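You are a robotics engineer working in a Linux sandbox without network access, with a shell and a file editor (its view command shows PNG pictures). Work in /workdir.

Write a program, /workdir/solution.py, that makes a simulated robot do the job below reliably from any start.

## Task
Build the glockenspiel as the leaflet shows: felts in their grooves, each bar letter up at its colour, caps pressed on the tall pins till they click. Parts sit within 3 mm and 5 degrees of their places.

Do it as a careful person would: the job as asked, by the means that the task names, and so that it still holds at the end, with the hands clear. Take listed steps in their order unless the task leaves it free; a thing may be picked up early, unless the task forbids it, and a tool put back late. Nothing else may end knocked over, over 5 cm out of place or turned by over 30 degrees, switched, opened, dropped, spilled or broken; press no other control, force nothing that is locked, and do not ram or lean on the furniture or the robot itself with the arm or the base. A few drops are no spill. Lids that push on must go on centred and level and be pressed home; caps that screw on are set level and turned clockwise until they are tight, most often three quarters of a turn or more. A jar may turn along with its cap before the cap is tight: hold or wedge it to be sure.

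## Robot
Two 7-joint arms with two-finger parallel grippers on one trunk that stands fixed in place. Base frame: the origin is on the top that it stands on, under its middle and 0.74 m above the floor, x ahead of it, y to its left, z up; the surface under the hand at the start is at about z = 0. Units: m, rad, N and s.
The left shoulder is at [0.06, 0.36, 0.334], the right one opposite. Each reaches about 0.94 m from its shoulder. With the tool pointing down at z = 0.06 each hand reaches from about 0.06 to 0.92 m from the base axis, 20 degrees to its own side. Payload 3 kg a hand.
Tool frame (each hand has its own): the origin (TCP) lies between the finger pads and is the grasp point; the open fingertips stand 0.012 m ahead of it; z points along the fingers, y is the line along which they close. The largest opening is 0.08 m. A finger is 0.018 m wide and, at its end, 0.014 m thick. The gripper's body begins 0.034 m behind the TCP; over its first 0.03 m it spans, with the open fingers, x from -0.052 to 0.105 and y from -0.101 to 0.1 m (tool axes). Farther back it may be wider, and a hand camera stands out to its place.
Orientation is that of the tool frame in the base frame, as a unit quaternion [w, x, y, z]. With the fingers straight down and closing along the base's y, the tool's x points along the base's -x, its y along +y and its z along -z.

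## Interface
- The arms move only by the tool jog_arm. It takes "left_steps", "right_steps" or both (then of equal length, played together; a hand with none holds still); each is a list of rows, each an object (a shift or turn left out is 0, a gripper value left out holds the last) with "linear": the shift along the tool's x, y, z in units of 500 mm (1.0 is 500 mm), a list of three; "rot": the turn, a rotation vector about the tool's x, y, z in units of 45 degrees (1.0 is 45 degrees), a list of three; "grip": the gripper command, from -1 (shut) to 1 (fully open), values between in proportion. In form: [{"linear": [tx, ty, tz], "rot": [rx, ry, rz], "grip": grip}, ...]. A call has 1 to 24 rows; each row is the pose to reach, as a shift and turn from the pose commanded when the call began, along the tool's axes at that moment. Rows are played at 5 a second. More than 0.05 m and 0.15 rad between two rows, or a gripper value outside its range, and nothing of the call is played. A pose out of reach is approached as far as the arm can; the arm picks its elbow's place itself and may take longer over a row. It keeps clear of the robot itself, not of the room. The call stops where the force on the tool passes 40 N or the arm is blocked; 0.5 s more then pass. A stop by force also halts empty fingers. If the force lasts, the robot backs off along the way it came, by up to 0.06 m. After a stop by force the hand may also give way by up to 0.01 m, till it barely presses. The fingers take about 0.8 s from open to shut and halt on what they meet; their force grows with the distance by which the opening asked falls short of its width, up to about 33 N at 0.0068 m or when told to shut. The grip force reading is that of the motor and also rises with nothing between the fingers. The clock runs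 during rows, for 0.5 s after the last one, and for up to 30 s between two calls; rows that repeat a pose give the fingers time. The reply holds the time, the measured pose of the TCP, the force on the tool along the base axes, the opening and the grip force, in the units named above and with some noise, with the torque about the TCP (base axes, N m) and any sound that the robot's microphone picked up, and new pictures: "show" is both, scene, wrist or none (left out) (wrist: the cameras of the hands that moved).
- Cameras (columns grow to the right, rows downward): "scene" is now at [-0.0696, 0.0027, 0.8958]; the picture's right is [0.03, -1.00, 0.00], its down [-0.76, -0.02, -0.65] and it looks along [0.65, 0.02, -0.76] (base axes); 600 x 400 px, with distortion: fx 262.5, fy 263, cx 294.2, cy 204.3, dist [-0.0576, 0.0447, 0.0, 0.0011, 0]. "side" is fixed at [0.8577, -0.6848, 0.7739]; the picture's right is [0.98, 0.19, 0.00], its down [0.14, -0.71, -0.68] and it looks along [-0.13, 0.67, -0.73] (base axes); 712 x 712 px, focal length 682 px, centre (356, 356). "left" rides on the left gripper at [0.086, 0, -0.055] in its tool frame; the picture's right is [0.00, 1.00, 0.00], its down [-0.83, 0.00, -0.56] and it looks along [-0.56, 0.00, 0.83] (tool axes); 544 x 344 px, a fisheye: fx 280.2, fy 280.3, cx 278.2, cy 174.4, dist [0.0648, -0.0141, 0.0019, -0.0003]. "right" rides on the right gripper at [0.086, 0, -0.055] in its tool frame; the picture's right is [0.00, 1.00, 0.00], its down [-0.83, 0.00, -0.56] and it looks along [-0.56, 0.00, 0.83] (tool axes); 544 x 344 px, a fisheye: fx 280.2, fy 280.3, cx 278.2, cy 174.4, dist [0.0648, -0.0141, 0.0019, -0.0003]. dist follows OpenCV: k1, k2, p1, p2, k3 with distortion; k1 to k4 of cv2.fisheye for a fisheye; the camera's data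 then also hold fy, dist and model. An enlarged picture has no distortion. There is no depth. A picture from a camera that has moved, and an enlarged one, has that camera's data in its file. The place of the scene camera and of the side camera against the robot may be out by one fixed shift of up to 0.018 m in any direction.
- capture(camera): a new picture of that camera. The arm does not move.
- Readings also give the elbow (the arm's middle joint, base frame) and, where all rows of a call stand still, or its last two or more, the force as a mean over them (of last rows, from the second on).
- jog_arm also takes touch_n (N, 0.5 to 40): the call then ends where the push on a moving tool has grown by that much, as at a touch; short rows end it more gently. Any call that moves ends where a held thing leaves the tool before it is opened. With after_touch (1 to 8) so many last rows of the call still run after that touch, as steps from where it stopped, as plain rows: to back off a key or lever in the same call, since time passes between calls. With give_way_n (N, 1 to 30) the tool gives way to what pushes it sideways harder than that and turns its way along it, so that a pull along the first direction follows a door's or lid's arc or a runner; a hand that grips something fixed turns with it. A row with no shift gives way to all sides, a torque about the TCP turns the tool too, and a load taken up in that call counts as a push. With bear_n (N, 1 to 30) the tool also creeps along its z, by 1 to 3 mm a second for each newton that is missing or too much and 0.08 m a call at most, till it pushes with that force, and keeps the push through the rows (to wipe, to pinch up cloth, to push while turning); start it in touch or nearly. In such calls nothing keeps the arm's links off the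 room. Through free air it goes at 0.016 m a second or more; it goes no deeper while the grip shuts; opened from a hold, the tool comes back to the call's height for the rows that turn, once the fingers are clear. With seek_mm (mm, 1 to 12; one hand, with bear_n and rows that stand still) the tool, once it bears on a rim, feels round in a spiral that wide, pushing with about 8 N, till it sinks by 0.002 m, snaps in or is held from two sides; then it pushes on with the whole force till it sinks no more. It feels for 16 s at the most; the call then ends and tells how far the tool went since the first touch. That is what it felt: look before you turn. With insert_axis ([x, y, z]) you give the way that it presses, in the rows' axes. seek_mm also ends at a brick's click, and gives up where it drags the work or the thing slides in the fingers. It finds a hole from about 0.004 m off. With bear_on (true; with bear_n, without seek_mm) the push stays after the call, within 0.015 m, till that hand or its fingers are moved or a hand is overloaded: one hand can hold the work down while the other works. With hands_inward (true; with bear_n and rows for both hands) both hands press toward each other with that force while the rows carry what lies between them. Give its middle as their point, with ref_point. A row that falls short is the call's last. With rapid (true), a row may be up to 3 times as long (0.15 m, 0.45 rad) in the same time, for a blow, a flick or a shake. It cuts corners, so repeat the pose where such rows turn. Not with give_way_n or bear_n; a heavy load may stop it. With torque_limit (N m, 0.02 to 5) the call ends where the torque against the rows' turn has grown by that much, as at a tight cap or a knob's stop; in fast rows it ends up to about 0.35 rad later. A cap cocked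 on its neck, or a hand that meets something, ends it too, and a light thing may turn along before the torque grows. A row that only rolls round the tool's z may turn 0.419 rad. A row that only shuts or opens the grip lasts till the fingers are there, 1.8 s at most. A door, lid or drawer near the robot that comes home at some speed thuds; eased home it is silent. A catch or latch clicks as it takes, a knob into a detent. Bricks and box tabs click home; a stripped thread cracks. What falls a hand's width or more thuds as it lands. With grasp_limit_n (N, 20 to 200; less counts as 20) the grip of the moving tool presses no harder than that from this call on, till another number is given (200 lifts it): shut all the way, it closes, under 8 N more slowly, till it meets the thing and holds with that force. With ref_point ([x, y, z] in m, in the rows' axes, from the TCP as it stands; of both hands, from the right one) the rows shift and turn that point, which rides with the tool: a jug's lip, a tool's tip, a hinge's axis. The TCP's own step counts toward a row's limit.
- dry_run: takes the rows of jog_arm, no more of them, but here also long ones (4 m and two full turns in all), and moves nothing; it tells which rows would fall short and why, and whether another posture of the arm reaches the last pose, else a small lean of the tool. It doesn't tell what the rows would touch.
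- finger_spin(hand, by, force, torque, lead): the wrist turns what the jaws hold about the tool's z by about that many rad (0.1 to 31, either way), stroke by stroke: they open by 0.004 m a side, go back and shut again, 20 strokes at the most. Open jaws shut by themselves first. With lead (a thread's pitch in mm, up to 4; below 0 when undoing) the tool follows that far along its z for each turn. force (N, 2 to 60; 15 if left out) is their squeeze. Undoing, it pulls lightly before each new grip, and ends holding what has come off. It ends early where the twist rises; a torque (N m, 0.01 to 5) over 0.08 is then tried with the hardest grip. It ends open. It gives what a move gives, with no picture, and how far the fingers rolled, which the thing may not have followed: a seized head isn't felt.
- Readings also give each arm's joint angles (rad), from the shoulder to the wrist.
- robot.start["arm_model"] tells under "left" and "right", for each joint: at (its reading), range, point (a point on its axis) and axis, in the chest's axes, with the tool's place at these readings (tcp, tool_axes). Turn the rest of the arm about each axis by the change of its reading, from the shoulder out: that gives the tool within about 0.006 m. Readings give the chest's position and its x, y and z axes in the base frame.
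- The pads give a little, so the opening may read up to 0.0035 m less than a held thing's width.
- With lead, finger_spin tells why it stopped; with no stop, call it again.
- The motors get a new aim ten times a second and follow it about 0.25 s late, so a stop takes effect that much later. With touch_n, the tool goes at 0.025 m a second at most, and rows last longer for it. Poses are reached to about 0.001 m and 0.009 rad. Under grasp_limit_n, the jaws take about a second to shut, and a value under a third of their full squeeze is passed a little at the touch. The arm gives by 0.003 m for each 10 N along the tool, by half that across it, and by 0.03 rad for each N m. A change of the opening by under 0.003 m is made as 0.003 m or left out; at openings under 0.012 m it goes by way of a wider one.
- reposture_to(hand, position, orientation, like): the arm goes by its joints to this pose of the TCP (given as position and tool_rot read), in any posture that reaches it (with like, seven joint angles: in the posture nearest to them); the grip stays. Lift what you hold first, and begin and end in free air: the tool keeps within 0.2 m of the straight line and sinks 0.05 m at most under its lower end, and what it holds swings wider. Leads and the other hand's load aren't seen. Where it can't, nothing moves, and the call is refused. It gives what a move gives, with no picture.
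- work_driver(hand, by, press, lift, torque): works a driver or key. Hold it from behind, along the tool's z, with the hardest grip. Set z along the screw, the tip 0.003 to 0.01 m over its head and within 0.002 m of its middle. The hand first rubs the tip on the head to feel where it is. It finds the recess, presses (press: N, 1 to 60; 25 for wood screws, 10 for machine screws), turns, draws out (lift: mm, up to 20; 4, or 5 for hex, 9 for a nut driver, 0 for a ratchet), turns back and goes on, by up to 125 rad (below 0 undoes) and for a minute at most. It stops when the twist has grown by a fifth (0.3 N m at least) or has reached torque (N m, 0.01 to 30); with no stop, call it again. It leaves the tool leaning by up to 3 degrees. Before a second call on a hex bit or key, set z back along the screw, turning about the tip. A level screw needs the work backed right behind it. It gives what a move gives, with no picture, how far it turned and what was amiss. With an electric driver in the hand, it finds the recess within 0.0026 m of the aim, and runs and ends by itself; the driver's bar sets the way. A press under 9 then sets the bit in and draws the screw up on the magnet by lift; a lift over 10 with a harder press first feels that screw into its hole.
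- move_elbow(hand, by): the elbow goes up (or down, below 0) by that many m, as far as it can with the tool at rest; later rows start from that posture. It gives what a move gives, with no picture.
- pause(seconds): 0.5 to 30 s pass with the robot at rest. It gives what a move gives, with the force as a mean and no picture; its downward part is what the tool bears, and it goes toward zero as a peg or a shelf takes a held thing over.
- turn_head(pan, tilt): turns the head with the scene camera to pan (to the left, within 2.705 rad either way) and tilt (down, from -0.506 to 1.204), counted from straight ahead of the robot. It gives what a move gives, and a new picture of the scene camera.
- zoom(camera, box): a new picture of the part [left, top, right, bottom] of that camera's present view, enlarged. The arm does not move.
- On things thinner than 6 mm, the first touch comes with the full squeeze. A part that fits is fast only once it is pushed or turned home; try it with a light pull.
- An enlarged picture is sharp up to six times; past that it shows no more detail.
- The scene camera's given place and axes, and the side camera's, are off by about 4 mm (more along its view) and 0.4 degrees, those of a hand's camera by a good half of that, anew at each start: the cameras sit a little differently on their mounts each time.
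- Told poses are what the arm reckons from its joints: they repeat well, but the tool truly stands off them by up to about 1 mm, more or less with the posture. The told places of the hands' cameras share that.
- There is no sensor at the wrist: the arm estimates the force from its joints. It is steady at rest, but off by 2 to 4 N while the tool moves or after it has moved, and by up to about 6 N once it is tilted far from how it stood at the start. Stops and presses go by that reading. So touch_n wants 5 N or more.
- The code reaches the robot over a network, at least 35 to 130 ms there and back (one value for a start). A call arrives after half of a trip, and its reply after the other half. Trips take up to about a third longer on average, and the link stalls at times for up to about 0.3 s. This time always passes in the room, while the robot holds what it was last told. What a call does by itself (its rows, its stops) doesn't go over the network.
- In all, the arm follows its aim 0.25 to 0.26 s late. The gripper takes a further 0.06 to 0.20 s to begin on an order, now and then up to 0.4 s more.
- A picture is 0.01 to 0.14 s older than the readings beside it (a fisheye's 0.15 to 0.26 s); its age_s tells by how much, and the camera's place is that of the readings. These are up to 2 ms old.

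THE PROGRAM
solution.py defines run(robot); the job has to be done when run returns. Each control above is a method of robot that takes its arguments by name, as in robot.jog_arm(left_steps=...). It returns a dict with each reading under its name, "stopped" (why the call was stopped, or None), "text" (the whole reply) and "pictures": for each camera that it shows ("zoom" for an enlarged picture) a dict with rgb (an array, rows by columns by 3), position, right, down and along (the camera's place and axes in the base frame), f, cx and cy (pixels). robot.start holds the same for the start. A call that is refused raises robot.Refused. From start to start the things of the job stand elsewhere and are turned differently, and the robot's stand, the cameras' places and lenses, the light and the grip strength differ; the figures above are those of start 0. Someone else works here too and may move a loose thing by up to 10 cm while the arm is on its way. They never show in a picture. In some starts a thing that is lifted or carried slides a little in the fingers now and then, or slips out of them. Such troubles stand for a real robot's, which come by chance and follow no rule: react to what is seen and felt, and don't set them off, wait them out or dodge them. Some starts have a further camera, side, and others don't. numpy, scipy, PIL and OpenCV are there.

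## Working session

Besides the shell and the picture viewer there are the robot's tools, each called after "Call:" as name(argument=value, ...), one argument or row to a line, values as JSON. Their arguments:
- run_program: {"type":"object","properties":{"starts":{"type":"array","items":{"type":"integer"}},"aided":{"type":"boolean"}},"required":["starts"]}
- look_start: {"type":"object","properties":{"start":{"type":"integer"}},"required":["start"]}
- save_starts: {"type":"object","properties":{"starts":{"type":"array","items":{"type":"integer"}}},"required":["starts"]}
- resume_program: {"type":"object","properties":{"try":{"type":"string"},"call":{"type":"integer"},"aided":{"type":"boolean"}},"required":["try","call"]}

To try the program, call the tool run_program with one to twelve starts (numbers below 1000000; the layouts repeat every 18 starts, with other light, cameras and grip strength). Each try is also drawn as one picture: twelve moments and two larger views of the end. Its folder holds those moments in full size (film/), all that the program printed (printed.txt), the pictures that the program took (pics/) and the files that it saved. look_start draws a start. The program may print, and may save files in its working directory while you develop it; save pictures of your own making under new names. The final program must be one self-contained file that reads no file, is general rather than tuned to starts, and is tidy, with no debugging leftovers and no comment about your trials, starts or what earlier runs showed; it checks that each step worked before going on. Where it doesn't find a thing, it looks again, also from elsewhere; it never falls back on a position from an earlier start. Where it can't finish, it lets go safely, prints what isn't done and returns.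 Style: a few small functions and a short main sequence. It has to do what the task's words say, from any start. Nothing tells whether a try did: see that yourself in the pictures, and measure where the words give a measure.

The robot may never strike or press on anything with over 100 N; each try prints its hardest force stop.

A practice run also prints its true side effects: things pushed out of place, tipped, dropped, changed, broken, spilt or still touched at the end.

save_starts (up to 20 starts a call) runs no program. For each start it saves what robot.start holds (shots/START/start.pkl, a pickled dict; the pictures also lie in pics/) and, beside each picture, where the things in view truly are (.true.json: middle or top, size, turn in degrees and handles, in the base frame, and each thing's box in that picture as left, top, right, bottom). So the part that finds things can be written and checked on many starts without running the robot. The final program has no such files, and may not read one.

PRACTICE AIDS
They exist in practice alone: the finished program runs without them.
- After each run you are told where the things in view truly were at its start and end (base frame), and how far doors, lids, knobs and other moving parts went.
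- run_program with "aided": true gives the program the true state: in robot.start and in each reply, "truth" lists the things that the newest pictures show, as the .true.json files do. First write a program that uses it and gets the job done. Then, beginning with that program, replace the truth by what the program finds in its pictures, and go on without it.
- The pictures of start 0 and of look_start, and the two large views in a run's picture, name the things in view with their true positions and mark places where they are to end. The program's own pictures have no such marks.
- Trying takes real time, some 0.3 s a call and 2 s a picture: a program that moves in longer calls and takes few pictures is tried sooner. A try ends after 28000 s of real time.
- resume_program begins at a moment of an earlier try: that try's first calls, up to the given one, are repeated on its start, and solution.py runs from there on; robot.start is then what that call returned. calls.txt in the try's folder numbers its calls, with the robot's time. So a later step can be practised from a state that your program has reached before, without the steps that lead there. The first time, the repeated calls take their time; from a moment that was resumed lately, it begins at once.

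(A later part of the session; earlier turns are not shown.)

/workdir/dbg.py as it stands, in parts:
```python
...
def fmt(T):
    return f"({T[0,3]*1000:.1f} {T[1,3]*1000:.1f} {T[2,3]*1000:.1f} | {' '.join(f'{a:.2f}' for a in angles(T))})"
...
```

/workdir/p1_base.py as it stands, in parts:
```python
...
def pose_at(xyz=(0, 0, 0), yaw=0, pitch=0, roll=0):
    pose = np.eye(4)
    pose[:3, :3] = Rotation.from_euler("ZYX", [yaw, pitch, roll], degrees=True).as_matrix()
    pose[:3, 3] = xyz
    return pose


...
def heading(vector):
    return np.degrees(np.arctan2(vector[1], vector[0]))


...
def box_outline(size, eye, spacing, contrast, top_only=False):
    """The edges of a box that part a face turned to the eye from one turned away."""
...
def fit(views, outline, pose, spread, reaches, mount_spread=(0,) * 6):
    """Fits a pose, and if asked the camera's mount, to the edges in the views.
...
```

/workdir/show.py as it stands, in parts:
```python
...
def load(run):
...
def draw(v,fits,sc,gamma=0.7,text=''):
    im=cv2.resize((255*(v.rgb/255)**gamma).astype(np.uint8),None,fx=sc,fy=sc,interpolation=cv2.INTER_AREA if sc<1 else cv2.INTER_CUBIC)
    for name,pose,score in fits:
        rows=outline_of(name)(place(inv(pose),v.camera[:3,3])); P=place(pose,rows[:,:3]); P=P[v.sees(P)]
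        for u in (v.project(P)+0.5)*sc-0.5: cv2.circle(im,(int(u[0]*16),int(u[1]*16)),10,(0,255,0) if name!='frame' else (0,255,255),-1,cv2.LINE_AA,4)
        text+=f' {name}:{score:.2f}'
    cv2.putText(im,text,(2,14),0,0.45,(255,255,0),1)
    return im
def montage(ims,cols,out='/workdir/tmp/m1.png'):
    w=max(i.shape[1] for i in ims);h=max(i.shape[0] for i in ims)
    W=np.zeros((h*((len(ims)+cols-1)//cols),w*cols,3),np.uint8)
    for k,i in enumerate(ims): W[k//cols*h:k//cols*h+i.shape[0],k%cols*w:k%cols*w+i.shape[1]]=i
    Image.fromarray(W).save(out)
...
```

View /workdir/tmp/m1.png

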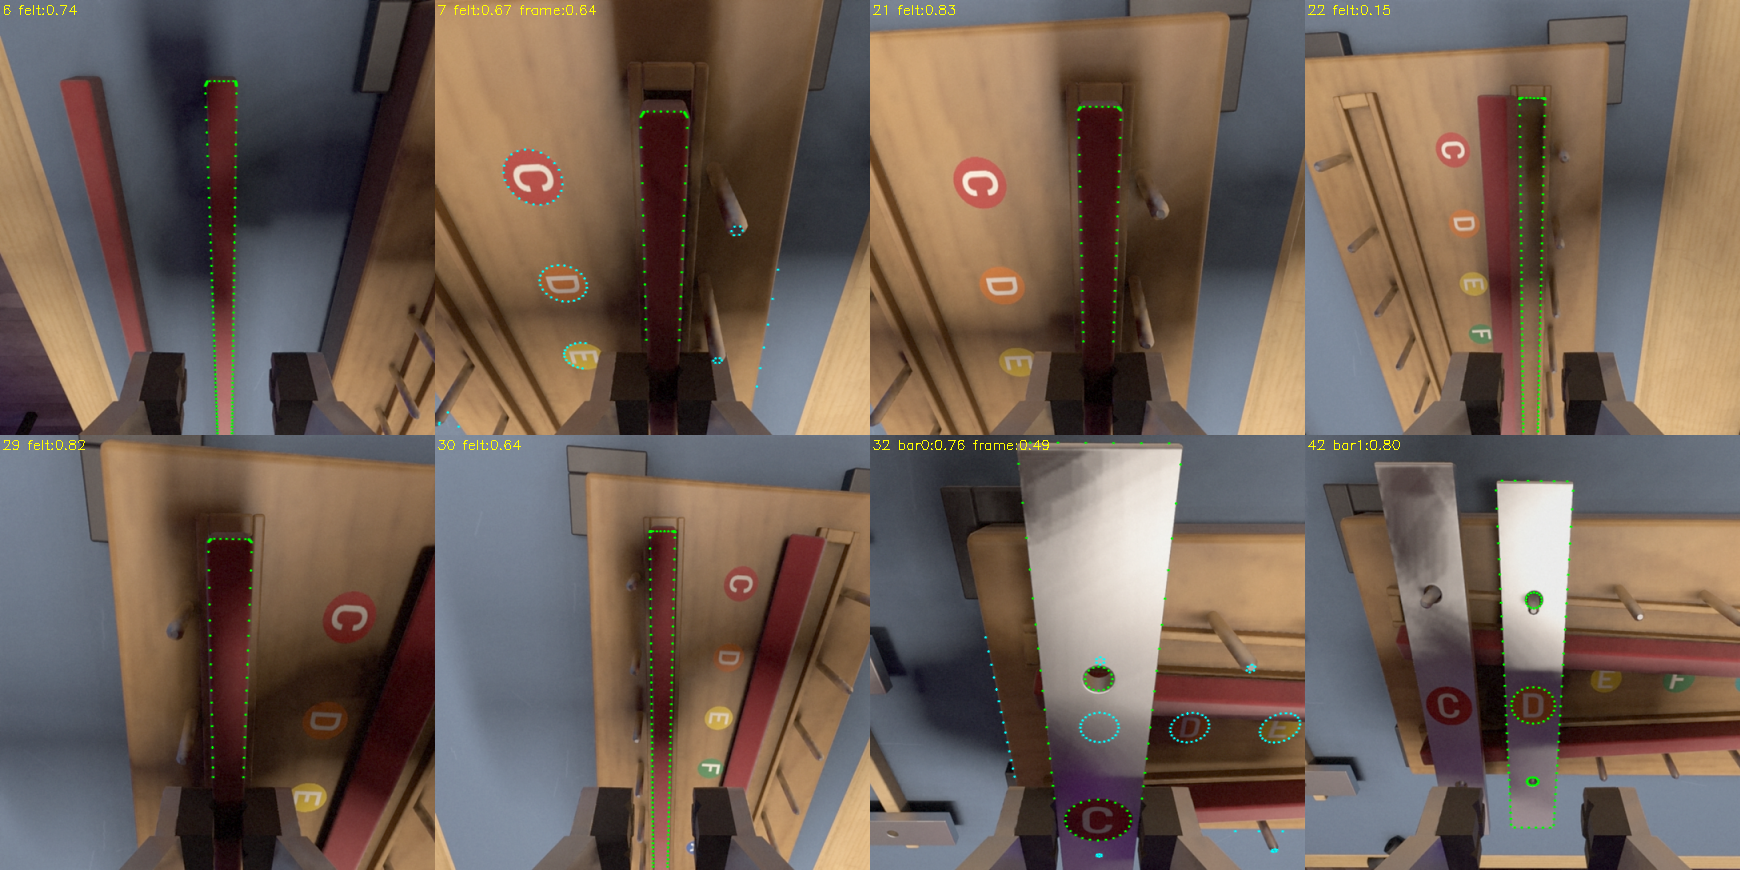

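```bash
cd /workdir; cat > t2.py <<'EOF'
from show import *
L,view=load(6)
for w in (0.0081,0.0085):
  for n in (7,8,9,10,21,24,25):
    v=view(n); O=lambda e:box_outline(np.array([0.29,w,0.014]),e,0.004,(1,-1,0))
    p,s,_=fit([v],O,v.hand@pose_at((0.072,0,-0.012)),(0.003,0.0005,0.002,1,2,1),(0.004,0.002,0.001,0.0006))
    print(w,n,fmt(inv(v.hand)@p),round(s,2),fmt(p))
ims=[]
T=[([0.775,-0.194,0.019],129),([0.81,-0.222,0.007],117),([0.795,-0.354,0.019],130),([0.707,-0.4,0.007],-4)]
for k in range(8):
    v=view(44+k); c,yaw=T[k//2]; res=[]
    for y in range(0,360,30):
        p,s,_=fit([v],cap_outline,pose_at(np.add(c,(0.0013,0.0009,0.001)),y,90),(0.002,0.003,0.003,15,2,0),(0.004,0.003,0.002,0.001,0.0005))
        res.append((s,y,p))
    res.sort(key=lambda r:-r[0]); s,y,p=res[0]
    print(c,yaw,np.round(p[:3,3]*1000,1),round(heading(p[:3,2])),[(round(r[0],2),round(heading(r[2][:3,2]))) for r in res[:5]])
    ims.append(draw(v,[('cap',p,s)],0.8,0.5))
montage(ims,4)
EOF
python3 t2.py
```

```text
0.0081 7 (73.4 0.0 -12.4 | -0.08 -0.67 0.15) 0.7 (568.6 12.8 57.9 | 86.84 -0.75 0.22)
0.0081 8 (73.3 -0.1 -12.3 | -0.20 -0.40 -0.08) 0.72 (566.5 9.5 52.2 | 86.86 3.07 -0.35)
0.0081 9 (73.1 -0.1 -12.3 | -0.20 -0.83 -0.09) 0.74 (566.5 9.3 49.7 | 86.78 3.94 -0.26)
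0.0081 10 (73.1 -0.1 -12.2 | -0.19 -1.02 -0.25) 0.76 (567.7 11.6 55.8 | 86.81 -0.03 -0.42)
0.0081 21 (72.9 0.2 -12.8 | -0.03 -2.04 0.02) 0.83 (567.1 9.3 52.3 | 87.10 4.46 0.12)
0.0081 24 (72.9 0.0 -12.3 | -0.16 -0.77 0.16) 0.77 (625.6 11.1 57.2 | 92.94 -0.59 0.14)
0.0081 25 (72.3 0.0 -12.7 | -0.16 -1.88 0.05) 0.83 (623.0 9.0 49.2 | 94.08 3.39 -0.07)
0.0085 7 (73.8 -0.0 -12.8 | -0.10 -1.60 0.19) 0.71 (568.6 13.1 57.5 | 86.82 -1.67 0.26)
0.0085 8 (73.7 -0.0 -12.7 | -0.20 -1.50 -0.10) 0.67 (566.5 9.9 51.9 | 86.86 1.98 -0.37)
0.0085 9 (73.4 -0.2 -12.9 | -0.22 -1.83 -0.16) 0.75 (566.5 9.6 49.1 | 86.76 2.94 -0.33)
0.0085 10 (73.5 -0.1 -12.7 | -0.21 -2.34 -0.10) 0.76 (567.7 12.0 55.2 | 86.79 -1.35 -0.27)
0.0085 21 (73.2 0.1 -13.5 | -0.07 -3.18 0.01) 0.86 (567.2 9.6 51.5 | 87.06 3.31 0.11)
0.0085 24 (73.3 0.0 -13.0 | -0.18 -1.71 0.21) 0.77 (625.6 11.4 56.5 | 92.92 -1.54 0.19)
0.0085 25 (72.6 0.1 -13.2 | -0.14 -3.16 0.01) 0.87 (623.0 9.2 48.6 | 94.09 2.11 -0.10)
[0.775, -0.194, 0.019] 129 [ 776.4 -193.    18.7] 35 [(np.float64(0.91), 35), (np.float64(0.87), 35), (np.float64(0.87), 35), (np.float64(0.59), -147), (np.float64(0.57), -146)]
[0.775, -0.194, 0.019] 129 [ 776.1 -192.5   18.7] 36 [(np.float64(0.94), 36), (np.float64(0.64), -143), (np.float64(0.62), -143), (np.float64(0.6), 61), (np.float64(0.56), 9)]
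[0.81, -0.222, 0.007] 117 [ 812.2 -221.8    7.2] 117 [(np.float64(0.78), 117), (np.float64(0.78), 117), (np.float64(0.6), -62), (np.float64(0.53), 93), (np.float64(0.51), -89)]
[0.81, -0.222, 0.007] 117 [ 812.  -221.4    6.8] 117 [(np.float64(0.9), 117), (np.float64(0.68), -61), (np.float64(0.58), 82), (np.float64(0.51), 97), (np.float64(0.42), 171)]
[0.795, -0.354, 0.019] 130 [ 796.9 -353.7   19. ] -137 [(np.float64(0.92), -137), (np.float64(0.92), -136), (np.float64(0.89), -138), (np.float64(0.67), 44), (np.float64(0.67), 43)]
[0.795, -0.354, 0.019] 130 [ 796.6 -353.2   18.9] -137 [(np.float64(0.96), -137), (np.float64(0.96), -137), (np.float64(0.94), -137), (np.float64(0.69), 43), (np.float64(0.67), 43)]
[0.707, -0.4, 0.007] -4 [ 707.4 -399.4    8.7] 81 [(np.float64(0.71), 81), (np.float64(0.7), -97), (np.float64(0.67), -98), (np.float64(0.63), 87), (np.float64(0.51), 106)]
[0.707, -0.4, 0.007] -4 [ 707.3 -401.6   10.7] 81 [(np.float64(0.64), 81), (np.float64(0.54), -99), (np.float64(0.52), 79), (np.float64(0.51), -103), (np.float64(0.46), 44)]
```

View /workdir/tmp/m1.png

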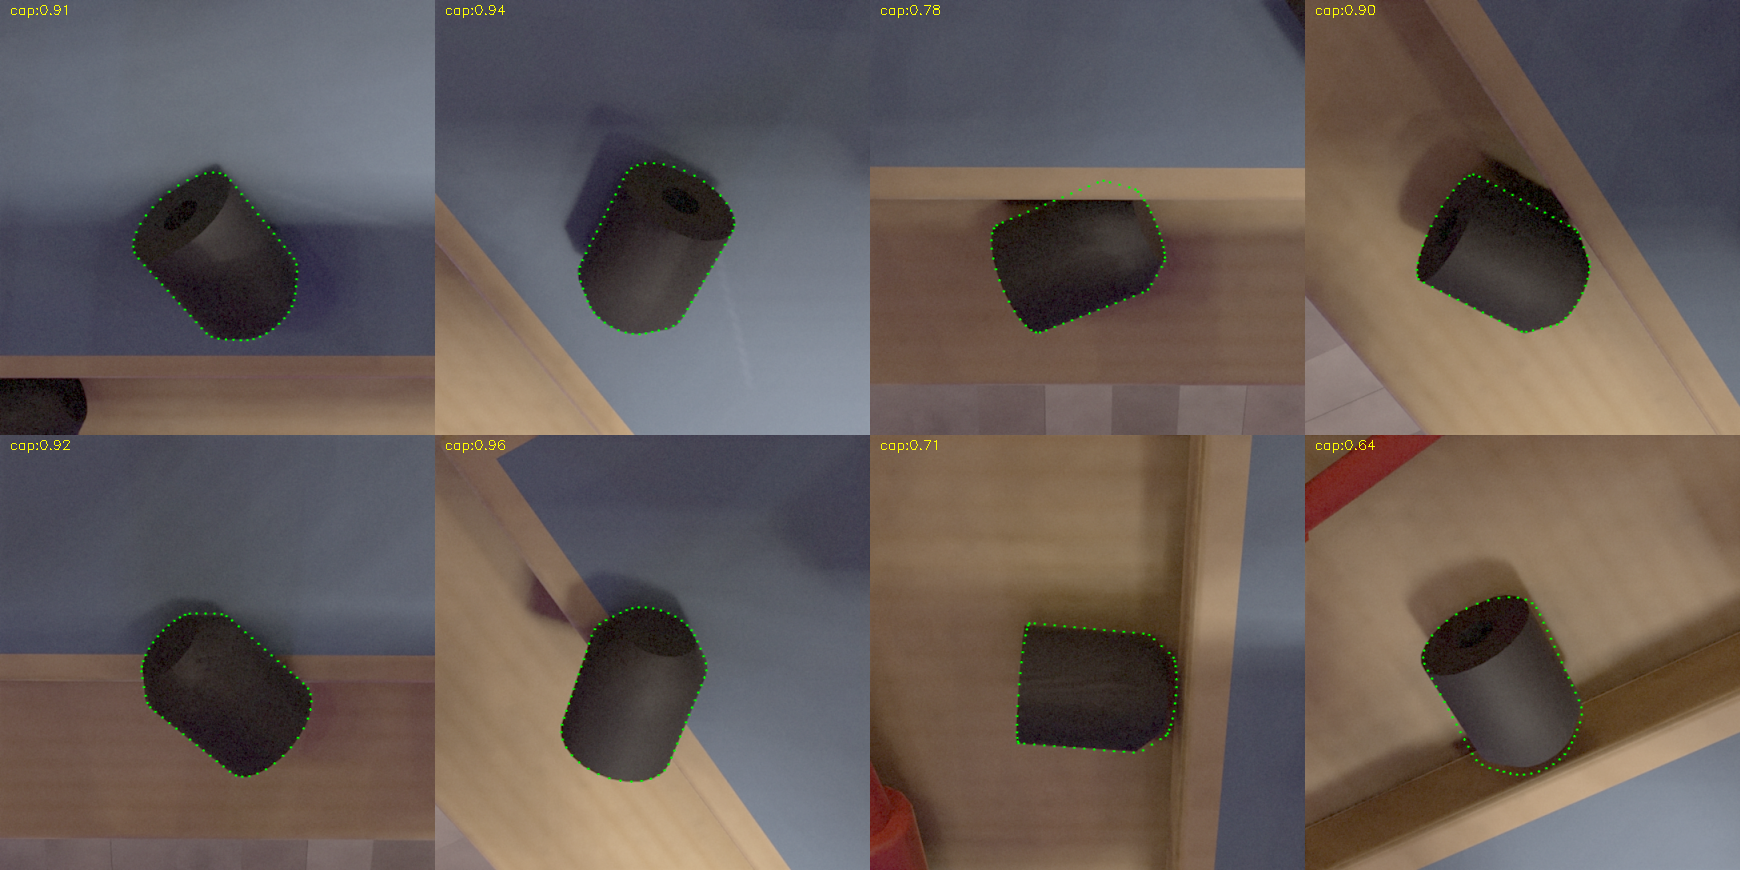

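```bash
cd /workdir && cat p1_base.py
```

```text
"""Builds the glockenspiel: two felts, eight bars from low C upward, then eight caps.

Poses are 4x4 matrices in the base frame. A hand's pose is its tool frame turned so that x is
ahead and z is up when the fingers point down; its camera then sits behind it, on the -x side.
A positive pitch raises the camera. Lengths are in metres, angles in degrees.
"""
import cv2
import numpy as np
from numpy.linalg import inv, norm
from scipy.spatial.transform import Rotation
import pickle, time  #D

# The kit. The frame's origin is the middle of its top; x points from the tall pins to the short
# ones and y from low C to high C. Felts and bars lie along their x, a cap's closed end is its +z.
TRAY_TOP, FRAME_TOP = 0.012, 0.038
TRAY = (-0.112, 0.205, -0.400, 0.400)
FRAME = (0.139, 0.328)
NOTES = ("low C", "D", "E", "F", "G", "A", "B", "high C")
COLOURS = ((170, 35, 40), (215, 100, 40), (220, 175, 50), (60, 130, 65),
           (60, 140, 135), (55, 75, 150), (115, 65, 145), (230, 115, 150))
WOOD, BLUE, STEEL, RED = (175, 115, 60), (85, 100, 130), (150, 135, 135), (130, 30, 35)
NOTE_Y = (np.arange(8) - 3.5) * 0.036
PIN_X = 0.048 - 0.002 * np.arange(8)
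TALL_PIN, SHORT_PIN, PIN_RADIUS, DOT_RADIUS = 0.0325, 0.0254, 0.0019, 0.00765
GROOVE_X, GROOVE_SLANT, GROOVE_WALL = 0.0285, np.degrees(np.arctan(1 / 18)), 0.005
FELT = np.array([0.290, 0.010, 0.014])
BARS = [np.array([0.175 * 2 ** (-step / 24), 0.024, 0.006]) for step in (0, 2, 4, 5, 7, 9, 11, 12)]
STICKER_RADIUS, HOLE_RADIUS = 0.0095, 0.0029
CAP_RADIUS, CAP_HEIGHT = 0.007, 0.017

# The hand, in its own frame.
FLIP = np.diag([-1.0, 1, -1, 1])
FINGERTIP, FINGER_WIDTH, FINGER_THICKNESS = 0.012, 0.018, 0.014
CAMERA = np.array([[0, 0.8272, 0.5619, -0.086], [1, 0, 0, 0], [0, 0.5619, -0.8272, 0.055], [0, 0, 0, 1]])
NEAR_BOX = (122, 0, 422, 300)


class Stuck(Exception):
    """A step could not be done."""


# ---------------------------------------------------------------- geometry

def pose_at(xyz=(0, 0, 0), yaw=0, pitch=0, roll=0):
    pose = np.eye(4)
    pose[:3, :3] = Rotation.from_euler("ZYX", [yaw, pitch, roll], degrees=True).as_matrix()
    pose[:3, 3] = xyz
    return pose


def angles(pose):
    return Rotation.from_matrix(pose[:3, :3]).as_euler("ZYX", degrees=True)


def heading(vector):
    return np.degrees(np.arctan2(vector[1], vector[0]))


def wrap(angle, period=360):
    return (angle + period / 2) % period - period / 2


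def raised(pose, height):
    return pose_at((0, 0, height)) @ pose


def nudged(pose, change):
    """The pose after a shift and a rotation vector (rad) along its own axes."""
    step = np.eye(4)
    step[:3, :3] = cv2.Rodrigues(np.array(change[3:], float))[0]
    step[:3, 3] = change[:3]
    return pose @ step


def difference(a, b):
    """Shift and rotation vector (rad) that lead from a to b, along the axes of a."""
    step = inv(a) @ b
    return np.r_[step[:3, 3], Rotation.from_matrix(step[:3, :3]).as_rotvec()]


def place(pose, points):
    return np.asarray(points) @ pose[:3, :3].T + pose[:3, 3]


# ---------------------------------------------------------------- pictures

class View:
    """A picture of a hand's camera, with the camera's and the hand's pose."""

    def __init__(self, picture, mount, opening):
        told = np.eye(4)
        u, _, vt = np.linalg.svd(np.array([picture[k] for k in ("right", "down", "along")]).T)
        told[:3, :3], told[:3, 3] = u @ vt, picture["position"]
        self.hand, self.camera, self.opening = told @ inv(CAMERA), told @ mount, opening
        self.focal = np.array([picture["f"], picture.get("fy", picture["f"])])
        self.centre = np.array([picture["cx"], picture["cy"]]) - 0.5
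        self.fisheye = picture["dist"] if picture.get("model") == "fisheye" else None
        self.log = np.log(cv2.GaussianBlur(np.float32(picture["rgb"]), (0, 0), 0.7) + 6)

    def project(self, points, camera=None):
        p = place(inv(self.camera if camera is None else camera), points)
        if self.fisheye is None:
            return self.centre + self.focal * p[..., :2] / np.maximum(p[..., 2:], 1e-3)
        radius = norm(p[..., :2], axis=-1, keepdims=True) + 1e-12
        angle = np.arctan2(radius, p[..., 2:])
        bent = angle * np.polyval([*self.fisheye[::-1], 1], angle ** 2)
        return self.centre + self.focal * p[..., :2] * bent / radius

    def sample(self, pixels):
        return cv2.remap(self.log, np.float32(pixels), None, cv2.INTER_LINEAR, borderMode=cv2.BORDER_REPLICATE)

    def sees(self, points, margin=2):
        """Which points are in the picture and not behind the fingers or the gripper's body."""
        pixels = self.project(points)
        seen = np.all((pixels > margin) & (pixels < np.array(self.log.shape[1::-1]) - margin - 1), axis=-1)
        eye, p = CAMERA[:3, 3], place(inv(self.hand), points)
        for x in (-FINGER_WIDTH / 2, 0, FINGER_WIDTH / 2):
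            share = (x - eye[0]) / np.maximum(p[..., :1] - eye[0], 1e-6)
            _, y, z = np.moveaxis(eye + share * (p - eye), -1, 0)
            out = np.abs(y) - self.opening / 2
            finger = (z > -FINGERTIP - 0.001) & (out > -0.002) & (out < 0.018 + 0.5 * np.maximum(z, 0))
            seen &= ~((share[..., 0] < 1) & (finger | (z > 0.022)))
        return seen

    def from_above(self, middle, size, pixel):
        """The plane of a pose as a map of log colours (rows along x), and where that map is valid."""
        x, y = (np.arange(-(s / 2 // pixel), s / 2 // pixel + 1) * pixel for s in size)
        points = place(middle, np.stack(np.broadcast_arrays(x[:, None], y, 0), -1))
        return self.sample(self.project(points)), self.sees(points), points


# ---------------------------------------------------------------- outlines and their fit
# An outline is a table with a row for each point on an edge: the point, the edge's direction
# (anticlockwise round the thing, as seen) and the log colour of the inside less that of the
# outside, or zeros where that is unknown.

def edge_rows(points, directions, contrast):
    contrast = np.array(contrast, float) / (norm(contrast) or 1)
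    return np.hstack(np.broadcast_arrays(points, directions, contrast[None]))


def line(a, b, count, contrast=(0, 0, 0)):
    a, b = np.array(a, float), np.array(b, float)
    return edge_rows(a + (np.arange(count)[:, None] + 0.5) / count * (b - a), (b - a) / norm(b - a), contrast)


def circle(middle, radius, count, contrast=(0, 0, 0)):
    turn = np.arange(count) * 2 * np.pi / count
    out = np.stack([np.cos(turn), np.sin(turn), 0 * turn], 1)
    return edge_rows(middle + radius * out, np.cross([0, 0, 1], out), contrast)


def hue_step(inside, outside):
    step = np.log(np.array(inside, float) / outside)
    return step - step.mean()


def silhouette(corners, eye, spacing, contrast):
    """The outline of the convex body with these corners as it is seen from the eye."""
    ahead = -eye / norm(eye)
    right = np.cross(ahead, [0.01, 1, 0.02] if abs(ahead[1]) < 0.9 else [1, 0, 0])
    rays = corners - eye
    flat = rays @ np.array([right, np.cross(right, ahead)]).T / np.maximum(rays @ ahead, 1e-3)[:, None]
    hull = corners[cv2.convexHull(np.float32(flat), returnPoints=False)[:, 0]]
    return np.vstack([line(a, b, max(1, round(norm(b - a) / spacing)), contrast)
                      for a, b in zip(hull, np.roll(hull, -1, 0))])


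def box_outline(size, eye, spacing, contrast, top_only=False):
    """The edges of a box that part a face turned to the eye from one turned away."""
    rows = []
    for axis in range(3):
        u, v = np.eye(3)[(axis + 1) % 3], np.eye(3)[(axis + 2) % 3]
        for a, b in ((u, v), (v, -u), (-u, -v), (-v, u)):
            middle = (a + b) * size / 2
            first, second = (eye - middle) @ a > 0, (eye - middle) @ b > 0
            if first != second and not (top_only and middle[2] <= 0):
                half = np.eye(3)[axis] * size / 2 * (1 if first else -1)
                rows.append(line(middle - half, middle + half, max(6, round(size[axis] / spacing)), contrast))
    return np.vstack(rows)


def frame_outline(eye, notes=range(8)):
    rows = [circle((0, NOTE_Y[i], 0), DOT_RADIUS, 24, hue_step(COLOURS[i], WOOD)) for i in notes]
    for i in notes:
        for x, height in ((-PIN_X[i], TALL_PIN), (PIN_X[i], SHORT_PIN)):
            rows.append(circle((x, NOTE_Y[i], height), 0.001, 6))
    x, y = FRAME[0] / 2, FRAME[1] / 2
    corners = np.array([(x, -y, 0), (x, y, 0), (-x, y, 0), (-x, -y, 0)])
    for a, b in zip(corners, np.roll(corners, -1, 0)):
        if np.cross(b - a, eye - a)[2] > 0:
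            rows.append(line(0.8 * a + 0.2 * b, 0.2 * a + 0.8 * b, 16, hue_step(WOOD, BLUE)))
    return np.vstack(rows)


def felt_outline(eye):
    return box_outline(FELT, eye, 0.004, (1, -1, 0))


def bar_outline(note):
    size = BARS[note]
    top = size[2] / 2
    marks = [circle((0, 0, top), STICKER_RADIUS, 24, hue_step(COLOURS[note], STEEL))]
    marks += [circle((side * PIN_X[note], 0, top), HOLE_RADIUS, 16) for side in (-1, 1)]
    return lambda eye: np.vstack(marks + [box_outline(size, eye, 0.005, (0, 0, 0), top_only=True)])


def cap_outline(eye):
    rings = ((CAP_RADIUS, -CAP_HEIGHT / 2), (CAP_RADIUS, 0.0055), (0.0048, CAP_HEIGHT / 2))
    corners = np.vstack([circle((0, 0, z), radius, 32)[:, :3] for radius, z in rings])
    return silhouette(corners, eye, 0.0012, (-1, -1, -1))


def find_edges(view, outline, pose, reach):
    """Looks across each visible point of the outline, up to reach (m) away, for the best edge."""
    rows = outline(place(inv(pose), view.camera[:3, 3]))
    rows = rows[view.sees(place(pose, rows[:, :3]))]
    if len(rows) == 0:
        return np.zeros((0, 3)), np.zeros((0, 2)), np.zeros((0, 2)), np.zeros(0), np.zeros(0)
    points = place(pose, rows[:, :3])
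    pixels = view.project(points)
    along = view.project(place(pose, rows[:, :3] + 1e-4 * rows[:, 3:6])) - pixels
    along /= norm(along, axis=1, keepdims=True) + 1e-12
    outward = along[:, ::-1] * (-1, 1)
    scale = view.focal[0] / norm(points - view.camera[:3, 3], axis=1)
    span = max(2.0, reach * np.median(scale))
    offsets = np.arange(-np.ceil(span) - 1, np.ceil(span) + 1.1, 0.5)
    probes = pixels[:, None] + offsets[:, None] * outward[:, None]
    profile = sum(view.sample(probes + k * along[:, None]) for k in (-1.5, 0, 1.5)) / 3
    steps = profile[:, :-2] - profile[:, 2:]
    known = rows[:, 6:].any(axis=1, keepdims=True)
    strength = np.where(known, np.einsum("nkc,nc->nk", steps, rows[:, 6:]), norm(steps, axis=2))
    best = (strength * (1 - 0.5 * (offsets[1:-1] / offsets[-1]) ** 2))[:, 1:-1].argmax(axis=1) + 1
    before, peak, after = (strength[np.arange(len(rows)), best + k] for k in (-1, 0, 1))
    shift = offsets[best + 1] + 0.5 * np.clip(0.5 * (before - after) / np.minimum(before - 2 * peak + after, -1e-6), -1, 1)
    return rows[:, :3], pixels + shift[:, None] * outward, outward, np.clip(peak / 0.08, 0, 1), scale


def fit(views, outline, pose, spread, reaches, mount_spread=(0,) * 6):
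    """Fits a pose, and if asked the camera's mount, to the edges in the views.

    spread is how far each of the pose's six values may be off (m, degrees). Returns the pose,
    the share of the outline that lies on edges, and the change of the mount.
    """
    spread = np.r_[spread, mount_spread] * np.tile([1, 1, 1, np.pi / 180, np.pi / 180, np.pi / 180], 2)
    free, change = np.flatnonzero(spread), np.zeros(12)
    cameras = [view.camera for view in views]

    def misses(change):
        return np.concatenate([
            np.sum((view.project(place(nudged(pose, change[:6]), points), nudged(camera, change[6:])) - pixels) * outward, 1) / scale
            for view, camera, (points, pixels, outward, _, scale) in zip(views, cameras, edges)])

    for reach in reaches:
        edges = [find_edges(view, outline, nudged(pose, change[:6]), reach) for view in views]
        trust = np.concatenate([found[3] for found in edges])
        if len(trust) < 10:
            return pose, 0.0, np.zeros(6)
        noise = max(reach / 4, 0.00015)
        for _ in range(3):
            miss = misses(change)
            slope = np.stack([misses(change + 1e-6 * np.eye(12)[k]) - miss for k in free], 1) / 1e-6 * spread[free]
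            weight = trust / (noise ** 2 + miss ** 2) / 4
            change[free] -= spread[free] * np.linalg.solve(
                slope.T @ (slope * weight[:, None]) + np.eye(len(free)),
                slope.T @ (weight * miss) + change[free] / spread[free])
        for view, camera in zip(views, cameras):
            view.camera = nudged(camera, change[6:])
    scale = np.concatenate([found[4] for found in edges])
    tolerance = np.maximum(0.0002, 0.7 / scale)
    return nudged(pose, change[:6]), np.mean(trust * np.exp(-0.5 * (misses(change) / tolerance) ** 2)), change[6:]


# ---------------------------------------------------------------- the arms

class Arm:
    """One arm with its camera. Its poses are in the coordinates that this camera sees."""

    def __init__(self, robot, name):
        self.robot, self.name, self.side = robot, name, 1 if name == "left" else -1
        self.shoulder = np.array([0.06, 0.36 * self.side, 0.334])
        self.reading, self.bias, self.mount, self.frame = robot.start, np.zeros(3), np.eye(4), None

    @property
    def pose(self):
        w, *xyz = self.reading[self.name + "_tool_rot"]
        tool = pose_at(self.reading[self.name + "_position"] + self.bias)
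        tool[:3, :3] = Rotation.from_quat([*xyz, w]).as_matrix()
        return tool @ FLIP

    @property
    def opening(self):
        return self.reading[self.name + "_width"]

    def play(self, path, opening=None, **options):
        """Runs through the poses of a path. False if the motion was stopped on the way."""
        start = self.pose
        for first in range(0, len(path), 20):
            rows = []
            for pose in path[first:first + 20]:
                step = difference(start @ FLIP, pose @ FLIP)
                rows.append({"linear": list(step[:3] / 0.5), "rot": list(step[3:] / (np.pi / 4))})
                if opening is not None:
                    rows[-1]["grip"] = float(np.clip(opening / 0.04 - 1, -1, 1))
            self.reading = self.robot.jog_arm(**{self.name + "_steps": rows}, **options)
            trace(self, path, opening, options)  #D
            if self.reading["stopped"]:
                return False
            start = pose
        return True

    def go(self, *goals, opening=None, step=0.04, rest=0, **options):
        """Moves in straight lines through the goals and stays at the last for some rows."""
        path = [self.pose]
        for goal in goals:
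            a, b = (np.r_[pose[:3, 3], angles(pose)] for pose in (path[-1], goal))
            count = int(max(norm(b[:3] - a[:3]) / step, np.abs(b[3:] - a[3:]).sum() / 8)) + 1
            path += [pose_at(c[:3], *c[3:]) for c in np.linspace(a, b, count + 1)[1:]]
        return self.play(path[1:] + path[-1:] * rest, opening, **options)

    def grip(self, opening):
        self.play([self.pose] * 2, opening)

    def look(self, box=None):
        """Takes a picture, enlarged if a box is given. The arm has to be at rest."""
        if box is None:
            picture = self.robot.capture(camera=self.name)["pictures"][self.name]
        else:
            picture = self.robot.zoom(camera=self.name, box=[float(v) for v in box])["pictures"]["zoom"]
        view = View(picture, self.mount, self.opening)
        self.bias = view.hand[:3, 3] - self.reading[self.name + "_position"]
        keep(self, view, picture)  #D
        return view
```

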